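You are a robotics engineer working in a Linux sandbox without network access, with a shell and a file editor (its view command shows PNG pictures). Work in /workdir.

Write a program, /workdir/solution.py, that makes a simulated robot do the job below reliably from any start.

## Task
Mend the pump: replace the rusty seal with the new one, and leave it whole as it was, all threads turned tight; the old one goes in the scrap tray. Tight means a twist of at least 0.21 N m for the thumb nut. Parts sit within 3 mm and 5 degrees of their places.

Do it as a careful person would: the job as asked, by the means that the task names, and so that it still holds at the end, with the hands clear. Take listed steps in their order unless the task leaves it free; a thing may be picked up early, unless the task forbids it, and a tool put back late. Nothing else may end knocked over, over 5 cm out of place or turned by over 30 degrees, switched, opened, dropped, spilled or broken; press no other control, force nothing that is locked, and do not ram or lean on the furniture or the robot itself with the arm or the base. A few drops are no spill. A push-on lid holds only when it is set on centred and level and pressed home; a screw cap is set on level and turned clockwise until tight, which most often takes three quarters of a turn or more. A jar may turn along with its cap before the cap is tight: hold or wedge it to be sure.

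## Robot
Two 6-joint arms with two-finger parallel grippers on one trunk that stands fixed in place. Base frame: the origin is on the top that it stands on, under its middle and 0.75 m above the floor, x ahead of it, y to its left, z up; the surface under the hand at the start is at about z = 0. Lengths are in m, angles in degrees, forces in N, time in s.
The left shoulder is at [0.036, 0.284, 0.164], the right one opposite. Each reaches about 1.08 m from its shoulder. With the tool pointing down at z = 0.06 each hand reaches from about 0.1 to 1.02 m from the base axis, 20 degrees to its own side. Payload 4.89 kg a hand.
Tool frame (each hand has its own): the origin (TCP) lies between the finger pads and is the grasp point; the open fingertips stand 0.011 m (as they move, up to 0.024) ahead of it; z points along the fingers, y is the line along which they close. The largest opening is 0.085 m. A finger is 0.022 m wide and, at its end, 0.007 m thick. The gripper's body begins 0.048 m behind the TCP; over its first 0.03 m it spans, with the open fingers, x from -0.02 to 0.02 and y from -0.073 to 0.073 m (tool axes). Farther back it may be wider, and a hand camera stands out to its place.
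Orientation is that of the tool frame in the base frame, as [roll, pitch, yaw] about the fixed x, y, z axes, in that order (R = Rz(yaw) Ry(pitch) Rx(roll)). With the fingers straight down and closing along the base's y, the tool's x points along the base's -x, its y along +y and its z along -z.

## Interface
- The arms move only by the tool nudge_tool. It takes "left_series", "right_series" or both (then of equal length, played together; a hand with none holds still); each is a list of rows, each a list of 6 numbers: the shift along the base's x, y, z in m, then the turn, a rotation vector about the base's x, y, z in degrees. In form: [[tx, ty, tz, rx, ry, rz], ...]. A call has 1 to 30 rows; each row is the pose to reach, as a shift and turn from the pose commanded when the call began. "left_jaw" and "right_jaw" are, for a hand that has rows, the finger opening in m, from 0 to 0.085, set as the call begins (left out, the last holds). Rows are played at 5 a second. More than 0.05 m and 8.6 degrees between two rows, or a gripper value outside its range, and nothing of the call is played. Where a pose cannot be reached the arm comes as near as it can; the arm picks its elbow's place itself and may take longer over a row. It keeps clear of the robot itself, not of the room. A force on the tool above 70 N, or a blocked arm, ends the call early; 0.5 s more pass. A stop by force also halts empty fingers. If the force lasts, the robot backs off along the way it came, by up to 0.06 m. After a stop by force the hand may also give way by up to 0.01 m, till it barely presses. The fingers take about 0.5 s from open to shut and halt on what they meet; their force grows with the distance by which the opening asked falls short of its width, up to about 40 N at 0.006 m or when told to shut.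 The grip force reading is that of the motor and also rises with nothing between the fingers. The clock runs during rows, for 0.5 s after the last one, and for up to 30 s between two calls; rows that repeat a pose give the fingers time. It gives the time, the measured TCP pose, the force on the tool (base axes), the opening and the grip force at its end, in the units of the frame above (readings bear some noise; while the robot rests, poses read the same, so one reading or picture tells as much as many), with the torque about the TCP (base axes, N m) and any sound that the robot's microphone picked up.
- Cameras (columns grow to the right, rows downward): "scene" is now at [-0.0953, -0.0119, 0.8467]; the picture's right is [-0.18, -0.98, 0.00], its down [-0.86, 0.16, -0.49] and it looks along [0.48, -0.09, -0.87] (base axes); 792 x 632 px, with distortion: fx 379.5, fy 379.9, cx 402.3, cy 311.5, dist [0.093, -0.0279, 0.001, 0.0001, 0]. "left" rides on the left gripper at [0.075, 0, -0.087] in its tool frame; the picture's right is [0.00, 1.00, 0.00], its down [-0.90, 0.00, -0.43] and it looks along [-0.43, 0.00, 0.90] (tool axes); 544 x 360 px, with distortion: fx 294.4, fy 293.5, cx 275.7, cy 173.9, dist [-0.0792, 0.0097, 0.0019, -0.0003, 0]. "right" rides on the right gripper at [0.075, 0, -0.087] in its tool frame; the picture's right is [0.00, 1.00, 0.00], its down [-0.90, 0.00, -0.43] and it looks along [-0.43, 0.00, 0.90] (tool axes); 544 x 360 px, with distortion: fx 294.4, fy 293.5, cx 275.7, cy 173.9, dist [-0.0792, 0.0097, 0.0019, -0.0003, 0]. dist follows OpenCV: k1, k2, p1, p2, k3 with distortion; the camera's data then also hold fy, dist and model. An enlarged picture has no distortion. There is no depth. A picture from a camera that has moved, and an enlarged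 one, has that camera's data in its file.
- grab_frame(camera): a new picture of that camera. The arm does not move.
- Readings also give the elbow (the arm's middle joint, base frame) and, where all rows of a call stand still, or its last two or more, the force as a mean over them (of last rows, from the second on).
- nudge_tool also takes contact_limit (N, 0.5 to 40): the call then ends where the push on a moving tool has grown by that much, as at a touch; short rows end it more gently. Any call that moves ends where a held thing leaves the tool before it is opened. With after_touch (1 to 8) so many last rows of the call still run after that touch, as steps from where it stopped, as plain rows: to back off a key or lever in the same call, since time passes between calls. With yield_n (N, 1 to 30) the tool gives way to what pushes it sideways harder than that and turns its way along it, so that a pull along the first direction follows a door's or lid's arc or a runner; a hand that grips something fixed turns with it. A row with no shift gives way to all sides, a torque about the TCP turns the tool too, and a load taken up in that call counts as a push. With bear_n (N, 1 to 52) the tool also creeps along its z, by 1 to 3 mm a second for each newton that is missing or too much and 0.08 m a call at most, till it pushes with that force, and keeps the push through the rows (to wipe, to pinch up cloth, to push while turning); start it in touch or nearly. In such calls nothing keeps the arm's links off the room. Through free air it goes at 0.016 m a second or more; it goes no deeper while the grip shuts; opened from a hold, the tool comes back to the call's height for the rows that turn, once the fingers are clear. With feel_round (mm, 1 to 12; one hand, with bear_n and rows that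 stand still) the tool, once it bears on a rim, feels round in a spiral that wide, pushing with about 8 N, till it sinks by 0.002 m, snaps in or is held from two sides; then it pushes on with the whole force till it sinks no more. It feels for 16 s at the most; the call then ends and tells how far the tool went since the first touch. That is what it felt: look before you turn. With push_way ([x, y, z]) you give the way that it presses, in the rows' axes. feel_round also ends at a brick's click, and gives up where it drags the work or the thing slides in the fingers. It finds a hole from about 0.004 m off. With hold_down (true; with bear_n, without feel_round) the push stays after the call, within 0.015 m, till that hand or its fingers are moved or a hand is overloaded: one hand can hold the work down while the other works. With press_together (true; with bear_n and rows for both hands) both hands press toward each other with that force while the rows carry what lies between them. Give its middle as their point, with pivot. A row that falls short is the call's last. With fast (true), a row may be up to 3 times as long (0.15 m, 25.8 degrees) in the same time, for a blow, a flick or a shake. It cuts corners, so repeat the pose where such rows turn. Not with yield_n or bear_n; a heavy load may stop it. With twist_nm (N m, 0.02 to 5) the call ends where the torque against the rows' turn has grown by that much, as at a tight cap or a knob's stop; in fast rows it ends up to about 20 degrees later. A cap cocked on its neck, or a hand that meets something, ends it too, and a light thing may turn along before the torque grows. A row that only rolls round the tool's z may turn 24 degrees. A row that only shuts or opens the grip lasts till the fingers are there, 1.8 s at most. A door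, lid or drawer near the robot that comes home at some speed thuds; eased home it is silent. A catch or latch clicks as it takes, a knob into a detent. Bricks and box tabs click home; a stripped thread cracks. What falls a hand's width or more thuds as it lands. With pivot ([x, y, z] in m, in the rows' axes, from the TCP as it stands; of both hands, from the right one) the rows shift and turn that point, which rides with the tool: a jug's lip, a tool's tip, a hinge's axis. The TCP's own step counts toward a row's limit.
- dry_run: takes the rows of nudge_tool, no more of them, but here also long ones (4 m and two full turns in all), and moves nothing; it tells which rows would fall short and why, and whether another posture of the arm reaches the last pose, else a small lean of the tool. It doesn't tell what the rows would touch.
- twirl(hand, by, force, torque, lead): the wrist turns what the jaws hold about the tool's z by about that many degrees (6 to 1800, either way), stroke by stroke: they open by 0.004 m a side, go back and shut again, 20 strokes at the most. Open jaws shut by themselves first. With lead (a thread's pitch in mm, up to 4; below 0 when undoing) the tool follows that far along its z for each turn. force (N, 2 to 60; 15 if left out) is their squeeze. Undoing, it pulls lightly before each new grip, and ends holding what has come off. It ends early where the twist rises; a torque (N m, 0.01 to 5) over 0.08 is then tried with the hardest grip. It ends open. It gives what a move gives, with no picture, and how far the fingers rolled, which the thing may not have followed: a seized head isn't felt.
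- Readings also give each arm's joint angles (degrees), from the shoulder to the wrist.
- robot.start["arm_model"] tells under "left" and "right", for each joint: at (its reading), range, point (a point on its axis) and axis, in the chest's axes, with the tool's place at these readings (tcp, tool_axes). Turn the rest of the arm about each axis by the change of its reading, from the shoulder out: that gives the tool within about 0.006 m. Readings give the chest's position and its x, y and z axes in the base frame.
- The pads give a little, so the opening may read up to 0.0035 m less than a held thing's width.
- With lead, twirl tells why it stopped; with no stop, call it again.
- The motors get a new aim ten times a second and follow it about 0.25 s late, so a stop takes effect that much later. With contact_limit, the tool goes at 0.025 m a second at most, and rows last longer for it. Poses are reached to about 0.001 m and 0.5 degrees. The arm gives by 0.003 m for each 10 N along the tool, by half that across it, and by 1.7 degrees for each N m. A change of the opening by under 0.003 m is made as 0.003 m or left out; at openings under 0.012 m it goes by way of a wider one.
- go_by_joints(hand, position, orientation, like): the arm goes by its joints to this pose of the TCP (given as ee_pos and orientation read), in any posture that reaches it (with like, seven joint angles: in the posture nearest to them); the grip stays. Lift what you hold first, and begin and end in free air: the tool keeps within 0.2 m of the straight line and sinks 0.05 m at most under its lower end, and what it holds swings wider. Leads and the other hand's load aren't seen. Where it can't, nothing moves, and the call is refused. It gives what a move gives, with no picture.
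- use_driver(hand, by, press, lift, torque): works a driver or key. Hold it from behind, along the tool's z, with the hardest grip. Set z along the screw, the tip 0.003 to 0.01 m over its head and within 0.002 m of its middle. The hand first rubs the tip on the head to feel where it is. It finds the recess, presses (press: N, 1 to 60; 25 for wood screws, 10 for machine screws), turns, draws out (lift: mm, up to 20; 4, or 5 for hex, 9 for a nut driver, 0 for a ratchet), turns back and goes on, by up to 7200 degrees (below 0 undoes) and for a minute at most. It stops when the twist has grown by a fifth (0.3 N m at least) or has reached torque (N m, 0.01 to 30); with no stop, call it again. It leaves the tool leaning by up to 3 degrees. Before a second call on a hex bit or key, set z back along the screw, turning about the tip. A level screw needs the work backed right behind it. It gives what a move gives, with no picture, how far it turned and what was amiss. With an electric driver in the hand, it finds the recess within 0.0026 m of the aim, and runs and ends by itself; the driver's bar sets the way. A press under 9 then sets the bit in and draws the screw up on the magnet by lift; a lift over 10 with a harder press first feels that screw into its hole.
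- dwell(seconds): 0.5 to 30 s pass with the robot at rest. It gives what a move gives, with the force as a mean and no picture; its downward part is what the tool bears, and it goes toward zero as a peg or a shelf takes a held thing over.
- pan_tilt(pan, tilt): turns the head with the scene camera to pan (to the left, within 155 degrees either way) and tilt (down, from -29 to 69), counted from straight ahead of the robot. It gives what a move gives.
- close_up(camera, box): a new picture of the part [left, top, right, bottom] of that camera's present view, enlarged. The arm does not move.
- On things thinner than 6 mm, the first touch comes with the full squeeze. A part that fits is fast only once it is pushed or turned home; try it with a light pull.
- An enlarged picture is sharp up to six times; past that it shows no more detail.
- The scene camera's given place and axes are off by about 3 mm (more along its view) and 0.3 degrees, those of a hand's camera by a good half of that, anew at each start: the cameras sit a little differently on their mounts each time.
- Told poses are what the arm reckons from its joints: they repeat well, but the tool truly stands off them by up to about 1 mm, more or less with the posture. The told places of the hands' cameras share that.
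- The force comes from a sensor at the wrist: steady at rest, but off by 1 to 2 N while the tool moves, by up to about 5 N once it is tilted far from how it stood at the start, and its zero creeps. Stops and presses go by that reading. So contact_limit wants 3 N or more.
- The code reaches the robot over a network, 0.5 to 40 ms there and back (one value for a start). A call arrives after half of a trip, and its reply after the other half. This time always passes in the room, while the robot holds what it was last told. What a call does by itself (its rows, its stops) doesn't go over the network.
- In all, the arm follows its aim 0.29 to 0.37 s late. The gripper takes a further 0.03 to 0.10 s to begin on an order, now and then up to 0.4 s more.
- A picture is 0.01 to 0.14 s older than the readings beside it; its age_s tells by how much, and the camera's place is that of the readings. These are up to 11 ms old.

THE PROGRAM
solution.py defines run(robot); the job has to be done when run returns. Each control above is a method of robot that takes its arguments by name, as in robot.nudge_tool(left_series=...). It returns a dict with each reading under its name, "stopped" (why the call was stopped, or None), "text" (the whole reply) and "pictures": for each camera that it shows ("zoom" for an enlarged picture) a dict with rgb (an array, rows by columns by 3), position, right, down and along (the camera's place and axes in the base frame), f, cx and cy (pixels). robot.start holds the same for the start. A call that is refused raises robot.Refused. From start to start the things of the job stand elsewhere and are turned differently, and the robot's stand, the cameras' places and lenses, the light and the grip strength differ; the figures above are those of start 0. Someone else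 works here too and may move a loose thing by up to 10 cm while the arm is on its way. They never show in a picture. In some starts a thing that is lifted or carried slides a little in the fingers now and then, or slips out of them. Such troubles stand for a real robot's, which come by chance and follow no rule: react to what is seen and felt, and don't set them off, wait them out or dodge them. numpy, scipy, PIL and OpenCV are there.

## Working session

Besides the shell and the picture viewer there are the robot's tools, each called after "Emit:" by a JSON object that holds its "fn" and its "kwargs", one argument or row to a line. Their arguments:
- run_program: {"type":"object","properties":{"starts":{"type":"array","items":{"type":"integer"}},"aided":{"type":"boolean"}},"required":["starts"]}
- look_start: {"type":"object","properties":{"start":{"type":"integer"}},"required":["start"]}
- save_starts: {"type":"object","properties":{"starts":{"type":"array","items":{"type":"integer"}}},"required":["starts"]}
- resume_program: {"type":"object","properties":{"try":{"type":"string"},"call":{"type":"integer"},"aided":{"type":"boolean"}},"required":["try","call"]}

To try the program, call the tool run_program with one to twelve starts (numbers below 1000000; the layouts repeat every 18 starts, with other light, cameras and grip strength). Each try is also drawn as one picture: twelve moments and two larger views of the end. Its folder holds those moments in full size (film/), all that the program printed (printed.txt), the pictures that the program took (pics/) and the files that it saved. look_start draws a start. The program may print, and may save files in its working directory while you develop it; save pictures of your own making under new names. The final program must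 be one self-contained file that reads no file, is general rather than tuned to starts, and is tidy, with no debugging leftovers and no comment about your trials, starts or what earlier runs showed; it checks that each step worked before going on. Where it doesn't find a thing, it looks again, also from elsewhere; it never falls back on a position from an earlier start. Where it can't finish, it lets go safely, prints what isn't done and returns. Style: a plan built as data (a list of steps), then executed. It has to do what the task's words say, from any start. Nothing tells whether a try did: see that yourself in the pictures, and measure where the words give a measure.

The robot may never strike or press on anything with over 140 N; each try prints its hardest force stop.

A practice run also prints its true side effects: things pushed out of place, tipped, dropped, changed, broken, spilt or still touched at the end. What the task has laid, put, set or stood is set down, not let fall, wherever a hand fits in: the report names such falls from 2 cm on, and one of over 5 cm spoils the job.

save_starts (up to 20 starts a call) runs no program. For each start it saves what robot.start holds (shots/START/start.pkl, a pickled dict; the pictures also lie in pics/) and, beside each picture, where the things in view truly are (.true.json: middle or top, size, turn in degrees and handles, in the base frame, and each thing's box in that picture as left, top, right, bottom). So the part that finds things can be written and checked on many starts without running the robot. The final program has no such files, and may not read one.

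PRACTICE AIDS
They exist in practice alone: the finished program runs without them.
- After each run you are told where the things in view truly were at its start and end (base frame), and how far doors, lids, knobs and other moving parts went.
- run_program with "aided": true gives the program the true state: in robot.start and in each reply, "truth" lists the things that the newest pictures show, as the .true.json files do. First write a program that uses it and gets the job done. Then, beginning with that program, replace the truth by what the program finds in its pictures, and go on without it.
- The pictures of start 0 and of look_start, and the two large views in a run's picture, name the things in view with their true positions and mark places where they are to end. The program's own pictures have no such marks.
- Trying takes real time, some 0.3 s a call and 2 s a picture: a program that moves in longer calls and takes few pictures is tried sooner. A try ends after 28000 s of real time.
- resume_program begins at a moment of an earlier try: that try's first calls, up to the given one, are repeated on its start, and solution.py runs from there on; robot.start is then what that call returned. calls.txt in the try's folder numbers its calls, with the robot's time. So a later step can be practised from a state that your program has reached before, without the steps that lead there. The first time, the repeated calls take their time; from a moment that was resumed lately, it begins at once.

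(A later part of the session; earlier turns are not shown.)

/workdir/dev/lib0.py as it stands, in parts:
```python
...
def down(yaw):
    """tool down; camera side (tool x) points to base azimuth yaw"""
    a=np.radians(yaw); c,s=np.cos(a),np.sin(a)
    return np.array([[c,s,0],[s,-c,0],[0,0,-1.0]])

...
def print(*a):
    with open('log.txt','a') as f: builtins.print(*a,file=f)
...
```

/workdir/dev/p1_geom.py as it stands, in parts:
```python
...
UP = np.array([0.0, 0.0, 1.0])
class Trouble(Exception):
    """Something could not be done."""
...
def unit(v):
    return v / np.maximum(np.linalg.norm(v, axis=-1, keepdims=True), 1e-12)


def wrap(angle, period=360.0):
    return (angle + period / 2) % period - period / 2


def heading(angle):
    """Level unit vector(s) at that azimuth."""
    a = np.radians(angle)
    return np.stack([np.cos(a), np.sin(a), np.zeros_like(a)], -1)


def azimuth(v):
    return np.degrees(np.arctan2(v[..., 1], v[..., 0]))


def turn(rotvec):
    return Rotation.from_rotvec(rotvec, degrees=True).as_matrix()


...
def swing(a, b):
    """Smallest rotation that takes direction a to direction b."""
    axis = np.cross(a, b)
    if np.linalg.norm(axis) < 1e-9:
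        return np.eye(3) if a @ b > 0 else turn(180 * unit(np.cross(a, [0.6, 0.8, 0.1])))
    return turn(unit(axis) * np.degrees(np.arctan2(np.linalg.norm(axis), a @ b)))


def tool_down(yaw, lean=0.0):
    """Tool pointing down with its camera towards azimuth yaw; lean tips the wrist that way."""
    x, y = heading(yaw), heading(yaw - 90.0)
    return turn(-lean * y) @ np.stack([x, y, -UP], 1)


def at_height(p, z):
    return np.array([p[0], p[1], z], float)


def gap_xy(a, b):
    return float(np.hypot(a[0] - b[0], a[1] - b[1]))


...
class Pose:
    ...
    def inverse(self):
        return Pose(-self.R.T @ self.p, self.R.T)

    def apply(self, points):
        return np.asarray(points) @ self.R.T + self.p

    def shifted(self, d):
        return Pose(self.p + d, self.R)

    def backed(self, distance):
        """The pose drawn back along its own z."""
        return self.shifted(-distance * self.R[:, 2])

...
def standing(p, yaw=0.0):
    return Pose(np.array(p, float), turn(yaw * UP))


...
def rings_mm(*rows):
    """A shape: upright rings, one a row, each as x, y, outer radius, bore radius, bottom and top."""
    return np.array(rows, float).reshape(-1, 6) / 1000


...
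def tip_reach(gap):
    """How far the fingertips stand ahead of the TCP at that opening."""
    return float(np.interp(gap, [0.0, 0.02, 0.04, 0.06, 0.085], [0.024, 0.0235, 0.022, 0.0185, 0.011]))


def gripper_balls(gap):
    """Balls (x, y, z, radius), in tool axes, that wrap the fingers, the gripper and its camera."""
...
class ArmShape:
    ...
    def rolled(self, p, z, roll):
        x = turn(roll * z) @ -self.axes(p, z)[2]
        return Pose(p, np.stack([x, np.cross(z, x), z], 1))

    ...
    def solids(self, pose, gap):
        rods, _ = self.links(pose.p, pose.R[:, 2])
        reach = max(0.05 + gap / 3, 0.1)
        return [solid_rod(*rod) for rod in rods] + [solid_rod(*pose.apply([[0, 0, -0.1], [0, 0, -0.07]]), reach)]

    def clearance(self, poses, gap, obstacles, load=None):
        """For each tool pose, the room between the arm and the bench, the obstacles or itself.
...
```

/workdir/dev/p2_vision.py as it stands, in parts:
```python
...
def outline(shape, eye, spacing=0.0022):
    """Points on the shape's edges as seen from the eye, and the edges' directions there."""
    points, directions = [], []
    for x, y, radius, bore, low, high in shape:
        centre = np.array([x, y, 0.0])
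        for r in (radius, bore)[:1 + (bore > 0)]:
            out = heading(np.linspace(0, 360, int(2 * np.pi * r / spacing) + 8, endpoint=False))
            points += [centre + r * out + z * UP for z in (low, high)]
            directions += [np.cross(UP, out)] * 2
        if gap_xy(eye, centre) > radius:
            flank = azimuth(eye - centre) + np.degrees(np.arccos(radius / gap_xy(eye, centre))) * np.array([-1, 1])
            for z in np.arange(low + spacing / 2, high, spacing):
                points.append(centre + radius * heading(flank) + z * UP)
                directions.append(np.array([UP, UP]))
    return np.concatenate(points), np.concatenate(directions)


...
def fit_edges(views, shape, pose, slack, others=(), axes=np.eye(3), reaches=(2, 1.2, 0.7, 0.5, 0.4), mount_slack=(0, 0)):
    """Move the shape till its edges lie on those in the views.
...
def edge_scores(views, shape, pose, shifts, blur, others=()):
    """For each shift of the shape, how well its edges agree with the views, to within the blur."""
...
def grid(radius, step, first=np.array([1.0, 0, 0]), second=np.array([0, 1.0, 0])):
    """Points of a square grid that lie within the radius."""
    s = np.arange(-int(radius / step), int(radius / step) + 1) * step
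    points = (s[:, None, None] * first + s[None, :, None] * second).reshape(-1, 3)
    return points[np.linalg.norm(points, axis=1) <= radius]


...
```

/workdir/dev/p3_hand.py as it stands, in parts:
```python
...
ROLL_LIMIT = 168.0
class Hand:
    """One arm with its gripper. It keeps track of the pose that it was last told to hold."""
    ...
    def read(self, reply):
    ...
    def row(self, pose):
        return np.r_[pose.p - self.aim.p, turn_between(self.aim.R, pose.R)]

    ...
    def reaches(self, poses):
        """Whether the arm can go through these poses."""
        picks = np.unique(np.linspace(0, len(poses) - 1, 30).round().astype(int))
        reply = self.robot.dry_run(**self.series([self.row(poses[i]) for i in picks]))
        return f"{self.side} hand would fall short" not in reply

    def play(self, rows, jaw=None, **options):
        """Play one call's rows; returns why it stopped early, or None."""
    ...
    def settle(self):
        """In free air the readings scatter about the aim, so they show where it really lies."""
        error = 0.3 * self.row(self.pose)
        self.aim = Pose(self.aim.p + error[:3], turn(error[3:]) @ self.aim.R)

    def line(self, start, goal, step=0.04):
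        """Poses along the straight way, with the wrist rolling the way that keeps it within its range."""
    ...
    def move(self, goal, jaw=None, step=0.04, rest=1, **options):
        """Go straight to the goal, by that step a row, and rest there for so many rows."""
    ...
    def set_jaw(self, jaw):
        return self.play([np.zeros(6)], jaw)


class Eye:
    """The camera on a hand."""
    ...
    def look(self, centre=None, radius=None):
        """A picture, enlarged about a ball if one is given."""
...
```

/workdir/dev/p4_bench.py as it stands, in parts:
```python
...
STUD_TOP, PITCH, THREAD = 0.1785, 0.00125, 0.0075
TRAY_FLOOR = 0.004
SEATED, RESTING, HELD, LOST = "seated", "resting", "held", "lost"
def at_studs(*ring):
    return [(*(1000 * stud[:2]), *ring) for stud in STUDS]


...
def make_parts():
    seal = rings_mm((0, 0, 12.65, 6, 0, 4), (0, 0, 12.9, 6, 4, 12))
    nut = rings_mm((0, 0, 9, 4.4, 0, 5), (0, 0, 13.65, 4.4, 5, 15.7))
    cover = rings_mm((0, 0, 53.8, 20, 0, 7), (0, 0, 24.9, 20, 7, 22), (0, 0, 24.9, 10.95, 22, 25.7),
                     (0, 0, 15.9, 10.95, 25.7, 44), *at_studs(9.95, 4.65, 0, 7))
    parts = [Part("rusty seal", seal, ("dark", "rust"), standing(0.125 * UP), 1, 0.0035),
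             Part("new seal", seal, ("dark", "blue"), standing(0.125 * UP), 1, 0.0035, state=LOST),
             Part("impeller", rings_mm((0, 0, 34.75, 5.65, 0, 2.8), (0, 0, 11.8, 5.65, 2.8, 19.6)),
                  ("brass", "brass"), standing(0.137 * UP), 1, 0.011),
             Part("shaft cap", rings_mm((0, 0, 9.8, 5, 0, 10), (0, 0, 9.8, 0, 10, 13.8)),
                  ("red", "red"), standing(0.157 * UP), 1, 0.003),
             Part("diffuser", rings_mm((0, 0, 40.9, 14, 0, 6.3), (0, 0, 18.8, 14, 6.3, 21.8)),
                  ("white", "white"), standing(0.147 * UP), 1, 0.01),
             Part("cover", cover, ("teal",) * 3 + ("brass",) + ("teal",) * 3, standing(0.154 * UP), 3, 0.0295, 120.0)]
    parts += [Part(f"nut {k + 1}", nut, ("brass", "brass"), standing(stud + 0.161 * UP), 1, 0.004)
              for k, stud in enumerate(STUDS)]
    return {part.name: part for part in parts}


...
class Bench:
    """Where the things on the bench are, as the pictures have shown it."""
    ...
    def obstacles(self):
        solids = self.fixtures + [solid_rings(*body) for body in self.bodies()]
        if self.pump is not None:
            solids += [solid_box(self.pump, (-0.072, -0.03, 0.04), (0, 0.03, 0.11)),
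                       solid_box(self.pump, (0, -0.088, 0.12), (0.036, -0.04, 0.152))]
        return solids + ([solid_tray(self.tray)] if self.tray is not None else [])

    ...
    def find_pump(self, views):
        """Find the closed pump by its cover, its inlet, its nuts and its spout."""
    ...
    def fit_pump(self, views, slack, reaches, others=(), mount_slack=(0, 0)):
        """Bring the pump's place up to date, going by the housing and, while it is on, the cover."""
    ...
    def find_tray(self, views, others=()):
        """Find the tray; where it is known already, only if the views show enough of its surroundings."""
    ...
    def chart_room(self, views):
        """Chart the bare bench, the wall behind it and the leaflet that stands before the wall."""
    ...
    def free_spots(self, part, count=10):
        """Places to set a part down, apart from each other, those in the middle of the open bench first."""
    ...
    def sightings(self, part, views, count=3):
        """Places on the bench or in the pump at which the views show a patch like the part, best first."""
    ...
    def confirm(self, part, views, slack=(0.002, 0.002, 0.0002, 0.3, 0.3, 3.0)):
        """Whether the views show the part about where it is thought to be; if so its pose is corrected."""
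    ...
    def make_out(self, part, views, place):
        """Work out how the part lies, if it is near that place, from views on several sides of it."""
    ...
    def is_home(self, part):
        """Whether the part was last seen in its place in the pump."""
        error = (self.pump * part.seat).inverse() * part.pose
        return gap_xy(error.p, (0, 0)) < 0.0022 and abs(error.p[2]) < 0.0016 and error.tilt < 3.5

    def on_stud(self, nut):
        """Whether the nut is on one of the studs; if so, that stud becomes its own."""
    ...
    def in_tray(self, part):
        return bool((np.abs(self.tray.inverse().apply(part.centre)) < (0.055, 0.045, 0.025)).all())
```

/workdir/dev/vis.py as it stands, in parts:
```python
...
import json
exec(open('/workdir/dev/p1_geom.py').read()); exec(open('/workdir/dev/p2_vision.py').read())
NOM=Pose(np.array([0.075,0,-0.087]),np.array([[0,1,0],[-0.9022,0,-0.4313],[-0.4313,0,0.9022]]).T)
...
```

```bash
cd /workdir; python3 - <<'E'
s=open('dev/p2_vision.py').read()
old=s[s.index("    points, directions = [], []\n    for x, y, radius, bore, low, high in shape:"):s.index("        if gap_xy(eye, centre) > radius:")]
new='''    circles = [(x, y, r, z) for x, y, *radii, low, high in shape for r in radii for z in (low, high) if r > 0]
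    points, directions = [], []
    for x, y, r, z in (circle for circle in circles if circles.count(circle) == 1):
        out = heading(np.linspace(0, 360, int(2 * np.pi * r / spacing) + 8, endpoint=False))
        points.append(r * out + (x, y, z))
        directions.append(np.cross(UP, out))
    for x, y, radius, _, low, high in shape:
        centre = np.array([x, y, 0.0])
'''
s=s.replace(old,new)
open('dev/p2_vision.py','w').write(s)
s=open('dev/p4_bench.py').read()
s=s.replace('''    cover = rings_mm((0, 0, 53.8, 20, 0, 7), (0, 0, 24.9, 20, 7, 22), (0, 0, 24.9, 10.95, 22, 25.7),
                     (0, 0, 15.9, 10.95, 25.7, 44), *at_studs(9.95, 4.65, 0, 7))''','''    cover = rings_mm((0, 0, 53.8, 20, 0, 7), (0, 0, 24.9, 10.95, 7, 25.7), (0, 0, 15.9, 10.95, 25.7, 44),
                     *at_studs(9.95, 4.65, 0, 7))''')
s=s.replace('("teal",) * 3 + ("brass",) + ("teal",) * 3, standing(0.154 * UP), 3,','("teal", "teal", "brass") + ("teal",) * 3, standing(0.154 * UP), 2,')
open('dev/p4_bench.py','w').write(s)
E
cat > dev/p5_job.py <<'E'


# ---------------------------------------------------------------- the work

HOME_YAW = 180.0                        # the camera faces the robot unless there is a reason for another way
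LEAN_RANGE = (-55.0, 35.0)              # how far the tool can lean at the bench, away from its camera and towards it
LOOKOUTS = [(0.25, -0.03, 0.43), (0.2, 0.2, 0.43), (0.3, -0.25, 0.43), (0.42, 0.05, 0.43)]
TIGHT = 0.3                             # N m


class Mechanic:
    """Does the steps of the job with the right hand. Each step can be begun again after a mishap."""

    def __init__(self, robot):
        self.left, self.hand = Hand(robot, "left"), Hand(robot, "right")
        self.eye, self.bench = Eye(self.hand), Bench()
        self.held, self.grip = None, None   # the part in the fingers, and its pose in the tool's frame

    # ---- getting about

    def check(self, stop_expected=False):
        """After a move: is the part still in the fingers, and did the move run to its end?"""
        if self.held and self.hand.gap < 0.6 * self.held.width:
            part = self.let_go(LOST)
            raise Trouble(f"the {part.name} slipped out of the fingers")
        if self.hand.stopped and not stop_expected:
            raise Trouble(f"the arm stopped ({self.hand.stopped})")

    def go(self, goal, **options):
        self.hand.move(goal, **options)
        self.check()
        self.hand.settle()

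    def feel(self, goal, force, step=0.002):
        """Go slowly towards the goal until something pushes back with that force; says whether it did."""
        touched = self.hand.move(goal, step=step, rest=0, contact_limit=force)
        self.check(stop_expected=True)
        return bool(touched)

    def room(self, poses, gap, load=None):
        return self.hand.shape.clearance(poses, gap, self.bench.obstacles(), load)

    def route(self, goal, gap):
        """The corners of the lowest clear way to the goal: up, across and down."""
        hand, load = self.hand, None
        if self.held:
            load = np.r_[self.grip.apply(self.held.middle), np.hypot(self.held.radius, self.held.height / 2)][None]
        for need in (0.02, 0.008):
            for detour in ([], [hand.shape.rolled(np.array(LOOKOUTS[0]), -UP, 0.0)]):
                for z in np.arange(max(hand.aim.p[2], goal.p[2]), 0.52, 0.025):
                    corners = [Pose(at_height(pose.p, z), pose.R) for pose in (hand.aim, *detour, goal)]
                    way = corners[:1] + [pose for a, b in zip(corners, corners[1:]) for pose in hand.line(a, b, 0.02)]
                    if self.room([pose.shifted(-0.01 * UP) for pose in way], gap, load).min() > need and hand.reaches(way):
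                        return corners + [goal]
        raise Trouble("there is no clear way for the arm")

    def travel(self, goal, jaw=None):
        for corner in self.route(goal, max(self.hand.gap, jaw or 0)):
            if np.abs(self.hand.row(corner) * (1000, 1000, 1000, 1, 1, 1)).max() > 0.5:
                self.go(corner, jaw=jaw if corner is goal else None)
        if jaw is not None and abs(self.hand.gap - jaw) > 0.002:
            self.hand.set_jaw(jaw)

    def choose(self, options, gap, away):
        """Of (cost, tool pose) options, the cheapest pose that the arm can come to from away(pose)."""
        options = [(cost, pose) for cost, pose in options if abs(self.hand.shape.roll(pose)) < ROLL_LIMIT - 5]
        rooms = self.room([pose for _, pose in options], gap) if options else []
        options = sorted((option for option, room in zip(options, rooms) if room > 0.006), key=lambda option: option[0])
        ranked = []
        for cost, pose in options[:150]:
            start = away(pose)
            way = [start.shifted(z * UP) for z in (0.2, 0.15, 0.1, 0.05, 0)] + self.hand.line(start, pose, 0.02)
            room = self.room(way, gap).min()
            if room > 0.006:
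                ranked.append((cost + 400 * max(0.02 - room, 0), way))
        for _, way in sorted(ranked, key=lambda option: option[0])[:60]:
            if self.hand.reaches(self.hand.line(self.hand.aim, way[0])[-1:] + way[4:]):
                return way[-1]
        raise Trouble("the hand cannot get there")

    # ---- looking

    def look_from(self, poses, centre=None, radius=None):
        """Pictures from those of the poses that the arm can get to."""
        views = []
        for pose in poses:
            if self.room([pose], 0.085)[0] > 0.01 and self.hand.reaches([pose]):
                self.travel(pose, jaw=0.085)
                views.append(self.eye.look(centre, radius))
        return views

    def poses_around(self, p, rolls=(-135, -45, 45, 135)):
        way = np.sign(self.hand.roll * rolls[0]) or 1
        return [self.hand.shape.rolled(np.array(p, float), -UP, roll) for roll in rolls[::int(way)]]

    def look_at_pump(self, height, rolls):
        p = self.bench.pump.p
        return self.look_from(self.poses_around(p + height * UP, rolls), p + 0.16 * UP, 0.075)

    def survey(self):
        """Find the pump and the tray, and true the camera's seat against the pump."""
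        bench, views = self.bench, []
        for lookout in LOOKOUTS:
            views += self.look_from(self.poses_around(lookout))
            if bench.find_pump(views) and bench.find_tray(views):
                break
        else:
            raise Trouble("the pump or the scrap tray was not found")
        bench.chart_room(views)
        bench.fit_pump(views, 0.004, (8, 6, 4, 3, 2))
        close = self.look_at_pump(0.3, (-150, -30, 90)) + self.look_at_pump(0.225, (-90, 30, 150))
        fit = bench.fit_pump(close + views, 0.003, (5, 4, 3, 2, 1.2, 0.7, 0.5, 0.4, 0.4), mount_slack=(0.002, 0.2))
        self.eye.mount = self.eye.mount * fit.mount

    def check_pump(self):
        """Look into the pump from two sides and bring its place up to date."""
        views = self.look_at_pump(0.225, (-50, 90))
        self.bench.fit_pump(views, 0.002, (4, 2, 1.2, 0.7, 0.5, 0.4))
        return views

    def examine(self, part, place):
        """Look at that place from three sides to see whether the part is there and how it lies."""
        views = []
        for side in (180.0, 300.0, 60.0):
            options = [(abs(aside) / 5 + abs(lean - 20) / 4 + 80 * back, Pose(place, tool_down(side + aside, lean)).backed(back))
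                       for aside in (0, -25, 25, -50, 50) for lean in (20, 0, -15) for back in (0.11, 0.17, 0.24, 0.31)]
            try:
                pose = self.choose(options, 0.085, lambda pose: pose.shifted(0.01 * UP))
            except Trouble:
                continue
            views += self.look_from([pose], place, part.radius + 0.03)
        return len(views) > 1 and self.bench.make_out(part, views, place)

    def search(self, part):
        """Find a part: first around the place where it was last seen, then all over the bench."""
        stations = [np.array(lookout) for lookout in LOOKOUTS]
        if part.pose is not None:
            stations.insert(0, at_height(part.pose.p, 0.3))
        for station in stations:
            views = self.look_from(self.poses_around(station))
            if any(self.examine(part, place) for place in self.bench.sightings(part, views)):
                part.state = RESTING
                return
        raise Trouble(f"the {part.name} was not found")

    def check_grip(self):
        """Look at the part in the fingers, in which it may have slid, and note how it sits."""
        part, tool = self.held, self.hand.pose
        view = self.eye.look((tool * self.grip).apply(part.middle + 0.01 * UP), max(part.radius, 0.05) + 0.015)
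        pose, axes = view.tool * self.grip, view.tool.R
        steady = fit_edges([view], part.shape, pose, (0.0003, 0.0002, 0.0002, 0.2, 0.4, 0.4), axes=axes, reaches=(1.2, 0.7, 0.5, 0.4))
        shifts = grid(0.009, 0.001, axes[:, 0], axes[:, 2])
        pose = pose.shifted(shifts[np.argmax(edge_scores([view], part.shape, pose, shifts, 0.001))])
        slid = fit_edges([view], part.shape, pose, (0.002, 0.0003, 0.002, 0.3, 2.0, 1.0), axes=axes)
        self.grip = view.tool.inverse() * (slid if slid.share > steady.share + 0.08 else steady).pose
        return view

    # ---- taking and leaving

    def grasps(self, part):
        """Ways to take the part as (cost, tool pose); the best ones let the hand set it down upright."""
        axis, (low, high) = part.pose.R[:, 2], part.shape[part.handle, 4:]
        anchor, depth = part.pose.apply((low + high) / 2 * UP), (low + high) / 2 - part.tips
        level = unit(np.cross(UP if part.pose.tilt > 10 else heading(HOME_YAW), axis))
        for clock in np.arange(0.0, 360.0, 15.0):
            y = turn(clock * axis) @ level
            for pitch in np.arange(-170.0, 181.0, 10.0):
                z = turn(pitch * y) @ -axis
                if z[2] < -0.55 and abs(y[2]) < 0.65:
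                    R = np.stack([np.cross(y, z), y, z], 1)
                    cost = abs(pitch - np.clip(pitch, -LEAN_RANGE[1], -LEAN_RANGE[0])) + 0.3 * abs(pitch)
                    cost += 0.01 * abs(wrap(azimuth(R[:, 0]) - HOME_YAW))
                    for short in (0.0, 0.002, 0.004):
                        yield cost + 1500 * short, Pose(anchor, R).backed(tip_reach(part.width) - depth + short)

    def close_in(self, part, grasp):
        """Bring the open fingers about the part, looking on the way whether it is still there."""
        hold = part.pose.inverse() * grasp
        self.travel(grasp.backed(0.1), jaw=part.width + 0.014)
        for back in (0.1, 0.04, 0.0):
            goal = (part.pose * hold).backed(back)
            if back == 0.04:
                self.go(goal)
            blocked_way = back == 0 and self.feel(goal, 6, step=0.004)
            if blocked_way or not self.bench.confirm(part, [self.eye.look(part.centre, part.radius + 0.015)]):
                part.state = LOST
                self.go(grasp.backed(0.1))
                raise Trouble(f"the {part.name} is not where it was")
        if np.linalg.norm((part.pose * hold).p - self.hand.aim.p) > 0.001:
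            self.go(part.pose * hold)

    def grasp(self, part):
        """Shut the fingers on the part and note how it sits in them."""
        self.hand.set_jaw(0.0)
        seen = self.bench.confirm(part, [view := self.eye.look(part.centre, part.radius + 0.015)], (0.001, 0.001, 0.0001, 0.5, 0.5, 1.0))
        if not seen or abs(self.hand.gap + 0.001 - part.width) > 0.004:
            part.state = LOST
            self.hand.set_jaw(part.width + 0.014)
            self.go(self.hand.aim.backed(0.06))
            raise Trouble(f"the fingers did not get hold of the {part.name}")
        self.held, self.grip, part.state = part, view.tool.inverse() * part.pose, HELD

    def let_go(self, state):
        part, self.held = self.held, None
        part.pose, part.state = self.hand.pose * self.grip, state
        return part

    def release(self, state):
        """Open the fingers and draw the hand back."""
        part = self.let_go(state)
        self.hand.set_jaw(part.width + 0.014)
        self.go(self.hand.aim.backed(0.06), step=0.015)
        return part

    def lift(self):
        if self.feel(self.hand.aim.backed(0.05), 15, step=0.005):
            raise Trouble(f"the {self.release(LOST).name} is stuck")

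    def take(self, part):
        """Get the part into the fingers and off its support."""
        if self.held is not part:
            if part.state == LOST:
                self.search(part)
            self.close_in(part, self.choose(list(self.grasps(part)), part.width + 0.014, lambda pose: pose.backed(0.1)))
            self.grasp(part)
            self.lift()

    @property
    def pitch(self):
        """The lean of the tool at which the part in the fingers stands upright."""
        return float(np.degrees(np.arctan2(-self.grip.R[0, 2], -self.grip.R[2, 2])))

    def take_square(self, part):
        """Take the part from straight above; one that lies or is badly placed is first stood on a free spot."""
        for _ in range(6):
            self.take(part)
            if abs(self.pitch) < 5 and self.grip.tilt > 175:
                return
            self.set_down(self.bench.free_spots(part))
        raise Trouble(f"the {part.name} could not be stood upright")

    def set_down(self, spots, leans=(0,)):
        """Set the held part down on the first of the spots that suits, as nearly upright as the hand can."""
        part, hand, options = self.held, self.hand, []
        lean = np.clip(self.pitch, *LEAN_RANGE)
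        for extra in leans:
            for yaw in np.arange(-180.0, 180.0, 20.0):
                tool = Pose(np.zeros(3), tool_down(HOME_YAW + yaw, lean + extra))
                balls = gripper_balls(part.width + 0.014)
                lowest = min(part.lowest(tool * self.grip), (tool.apply(balls[:, :3])[:, 2] - balls[:, 3]).min() - 0.0015)
                offset = at_height((tool * self.grip).apply(part.middle), lowest)
                options += [(0.5 * k + 0.02 * abs(yaw) + 0.3 * abs(extra), tool.shifted(spot - offset)) for k, spot in enumerate(spots)]
        goal = self.choose(options, part.width + 0.014, lambda pose: pose.shifted(0.05 * UP))
        self.travel(goal.shifted(0.05 * UP))
        before = self.grip
        self.check_grip()
        goal = goal.shifted(max((goal * before).p[2] - (goal * self.grip).p[2], 0) * UP)
        if self.feel(goal.shifted(0.01 * UP), 5, step=0.005):
            self.go(goal.shifted(0.06 * UP))
            self.room_lost(hand.pose.p)
            raise Trouble(f"something is in the way of the {part.name}")
        self.feel(goal.shifted(-0.012 * UP), 4)
        self.release(RESTING)
        if part.pose.tilt < 30:
            part.pose = Pose(at_height(part.pose.p, spots[0][2]), swing(part.pose.R[:, 2], UP) @ part.pose.R)
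        seen = self.bench.confirm(part, [self.eye.look(part.centre, part.radius + 0.015)])
        if not (seen and part.pose.tilt < 30 or self.examine(part, part.centre)):
            part.state = LOST

    def room_lost(self, p):
        bench = self.bench
        bench.room = np.minimum(bench.room, np.linalg.norm(bench.cells - at_height(p, 0), axis=-1) - 0.04)

    def insert(self, part, rise=0.0, slack=0.002):
        """Lower the held part into its place, till it rests within the slack of that much above it."""
        hand, bench = self.hand, self.bench

        def tool_at(spin):
            return (bench.pump * part.seat * standing(rise * UP, spin)) * self.grip.inverse()

        spins = np.arange(-180.0, 180.0, 15.0) if not part.symmetry else np.array([0.0, -1, 1]) * part.symmetry
        hover = (STUD_TOP + 0.012 - part.seat.p[2] - rise) * UP
        options = [(0.02 * abs(spin), tool_at(spin)) for spin in spins]
        chosen = self.choose(options, part.width + 0.014, lambda pose: pose.shifted(hover))
        spin = next(spin for spin, (_, pose) in zip(spins, options) if pose is chosen)
        for aside in [np.zeros(3)] * 2 + list(0.001 * heading(np.arange(0.0, 360.0, 90.0))):
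            self.travel(tool_at(spin).shifted(hover))
            view = self.check_grip()
            bench.fit_pump([view], 0.0003, (1.2, 0.7, 0.5, 0.4), [(part.shape, view.tool * self.grip)])
            goal = tool_at(spin).shifted(aside)
            self.go(goal.shifted(hover - 0.006 * UP))
            self.feel(goal.shifted(-0.008 * UP), 8)
            if hand.pose.p[2] - goal.p[2] < slack:
                return
            self.go(goal.shifted(hover), step=0.01)
        raise Trouble(f"the {part.name} does not go into its place")

    def check_home(self, part):
        """Look whether the part, now let go, sits in its place."""
        part.state = LOST
        views = self.check_pump()
        part.pose = self.bench.pump * part.seat
        if not (self.bench.confirm(part, views, (0.001, 0.001, 0.002, 2.0, 2.0, 1.0)) and self.bench.is_home(part)):
            raise Trouble(f"the {part.name} does not sit in its place")
        part.state = SEATED

    def over_stud(self, nut, roll):
        """The tool's pose for turning a nut where it now sits on its stud."""
        stud = (self.bench.pump * nut.seat).p
        return self.hand.shape.rolled(at_height(stud, nut.pose.p[2] + nut.tips + tip_reach(nut.width)), -UP, roll)

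    def stroke(self, nut, angle, **options):
        """Grip the nut and turn it by that angle, clockwise, following its thread."""
        roll = self.hand.roll
        self.hand.spin(angle, 0.0, PITCH, **options)
        nut.pose = nut.pose.shifted(-PITCH * wrap(self.hand.roll - roll - angle / 2) / 360 * UP - PITCH * angle / 720 * UP)

    # ---- the steps of the plan

    def clear_view(self):
        """Swing the idle left arm aside."""
        self.left.move(self.left.shape.rolled(np.array([0.2, 0.9, 0.45]), -UP, 60.0))
        self.bench.fixtures += self.left.shape.solids(self.left.pose, self.left.gap)

    def unscrew(self, nut):
        hand = self.hand
        if nut.state == LOST:
            self.search(nut)
        if self.held is not nut and self.bench.on_stud(nut):
            self.close_in(nut, self.over_stud(nut, ROLL_LIMIT))
            nut.state, top = RESTING, nut.seat.p[2] + THREAD
            for _ in range(12):
                self.stroke(nut, -ROLL_LIMIT - hand.roll)
                if nut.pose.p[2] > top - 0.0008 and self.comes_off():
                    break
                hand.set_jaw(nut.width + 0.009)
                hand.spin(ROLL_LIMIT - hand.roll, None)
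            else:
                raise Trouble(f"{nut.name} does not come off")
            self.held, nut.state = nut, HELD
            self.grip = hand.aim.inverse() * standing(hand.aim.p - (nut.tips + tip_reach(nut.width)) * UP)
            self.lift()
        self.lay_aside(nut)

    def comes_off(self, pull=0.0024):
        """Pull lightly at what is in the fingers; if it stays fast the hand goes back."""
        hand = self.hand
        hand.play([np.zeros(6)] * 2)
        start, force = hand.aim, hand.force[2]
        hand.move(start.shifted(pull * UP), rest=2)
        if force - hand.force[2] < 3.5:
            return True
        hand.move(start, rest=0)
        return False

    def lay_aside(self, part):
        self.take(part)
        self.set_down(self.bench.free_spots(part))
        self.check_pump()

    def pull_off(self, cap):
        hand = self.hand
        if cap.state == SEATED:
            self.close_in(cap, self.choose(list(self.grasps(cap)), cap.width + 0.014, lambda pose: pose.backed(0.1)))
            self.grasp(cap)
            start, force = hand.aim, hand.force[2]
            for pull in np.arange(0.003, 0.0161, 0.001):
                hand.move(start.shifted(pull * UP), rest=2)
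                self.check()
                if force - hand.force[2] < 4:
                    break
            else:
                self.go(start, step=0.002)
                self.release(SEATED)
                raise Trouble("the shaft cap does not come off")
            self.lift()
        self.lay_aside(cap)

    def look_for_tray(self):
        bench = self.bench
        views = self.look_from(self.poses_around(at_height(bench.tray.p, 0.3), (-60, 60)))
        if not bench.find_tray(views):
            for lookout in LOOKOUTS:
                if bench.find_tray(self.look_from(self.poses_around(lookout))):
                    return
            raise Trouble("the scrap tray was not found")

    def scrap(self, seal):
        bench = self.bench
        if self.held is not seal:
            self.look_for_tray()
        self.take(seal)
        spots = sorted(grid(0.023, 0.015), key=np.linalg.norm)
        self.set_down(list(bench.tray.apply(np.array(spots) + TRAY_FLOOR * UP)), leans=(0, -15, 15, -30, 30))
        self.look_for_tray()
        if seal.state == LOST or not bench.in_tray(seal):
            raise Trouble("the rusty seal is not in the tray")
        self.check_pump()

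    def fit(self, part):
        self.take_square(part)
        self.insert(part)
        self.release(LOST)
        self.check_home(part)

    def press_on(self, cap):
        self.take_square(cap)
        self.insert(cap, slack=0.009)
        self.feel(self.hand.aim.shifted(-0.03 * UP), 40)
        self.hand.move(self.hand.pose)
        if self.comes_off(0.0018):
            raise Trouble("the shaft cap does not hold")
        self.release(LOST)
        self.check_home(cap)

    def screw_on(self, nut):
        hand = self.hand
        if nut.state == LOST:
            self.search(nut)
        if self.held is nut or not self.bench.on_stud(nut):
            self.take_square(nut)
            self.insert(nut, rise=THREAD, slack=0.003)
            self.release(RESTING)
            nut.pose = self.bench.pump * nut.seat.shifted(THREAD * UP)
        self.close_in(nut, self.over_stud(nut, -ROLL_LIMIT))
        nut.state = RESTING
        for _ in range(14):
            if nut.pose.p[2] > nut.seat.p[2] + 0.0016:
                self.stroke(nut, ROLL_LIMIT - hand.roll, twist_nm=TIGHT)
            else:
                self.stroke(nut, min(ROLL_LIMIT - hand.roll, 280), rate=10.0, twist_nm=TIGHT)
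            tight = "torque" in (hand.stopped or "") and abs(hand.torque[2]) > 0.25
            hand.set_jaw(nut.width + 0.009)
            if tight:
                break
            hand.spin(-ROLL_LIMIT - hand.roll, None)
        self.go(hand.aim.backed(0.05), step=0.015)
        self.check_home(nut)
        if not tight:
            nut.state = RESTING
            raise Trouble(f"{nut.name} does not get tight")

    def withdraw(self):
        self.travel(self.hand.shape.rolled(np.array([0.35, -0.2, 0.43]), -UP, 0.0), jaw=0.085)

    def give_up(self):
        """Set down what is held and get the hand clear."""
        for action in (lambda: self.held and self.set_down(self.bench.free_spots(self.held)), self.withdraw):
            try:
                action()
            except (Trouble, self.hand.robot.Refused):
                pass


def make_plan(mechanic):
    """The job as a list of steps, each as (what it does, action, parts it handles)."""
    part = mechanic.bench.parts
    nuts = [part[f"nut {k}"] for k in (1, 2, 3)]
    return [("swing the left arm aside", mechanic.clear_view, []),
            ("find the pump and the scrap tray", mechanic.survey, []),
            *[(f"unscrew {nut.name}", mechanic.unscrew, [nut]) for nut in nuts],
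            ("take off the cover", mechanic.lay_aside, [part["cover"]]),
            ("take out the diffuser", mechanic.lay_aside, [part["diffuser"]]),
            ("pull off the shaft cap", mechanic.pull_off, [part["shaft cap"]]),
            ("take out the impeller", mechanic.lay_aside, [part["impeller"]]),
            ("put the rusty seal in the scrap tray", mechanic.scrap, [part["rusty seal"]]),
            ("fit the new seal", mechanic.fit, [part["new seal"]]),
            ("fit the impeller", mechanic.fit, [part["impeller"]]),
            ("press on the shaft cap", mechanic.press_on, [part["shaft cap"]]),
            ("fit the diffuser", mechanic.fit, [part["diffuser"]]),
            ("fit the cover", mechanic.fit, [part["cover"]]),
            *[(f"screw {nut.name} tight", mechanic.screw_on, [nut]) for nut in nuts],
            ("draw the hand clear", mechanic.withdraw, [])]


def run(robot):
    mechanic = Mechanic(robot)
    plan = make_plan(mechanic)
    for number, (task, action, parts) in enumerate(plan):
        for _ in range(6):
            try:
                action(*parts)
                break
            except (Trouble, robot.Refused) as trouble:
                print(f"{task}: {trouble}")
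        else:
            mechanic.give_up()
            print("Not done: " + "; ".join(step[0] for step in plan[number:]) + ".")
            return
    print("The pump is mended.")
E
```

```text
(no output)
```

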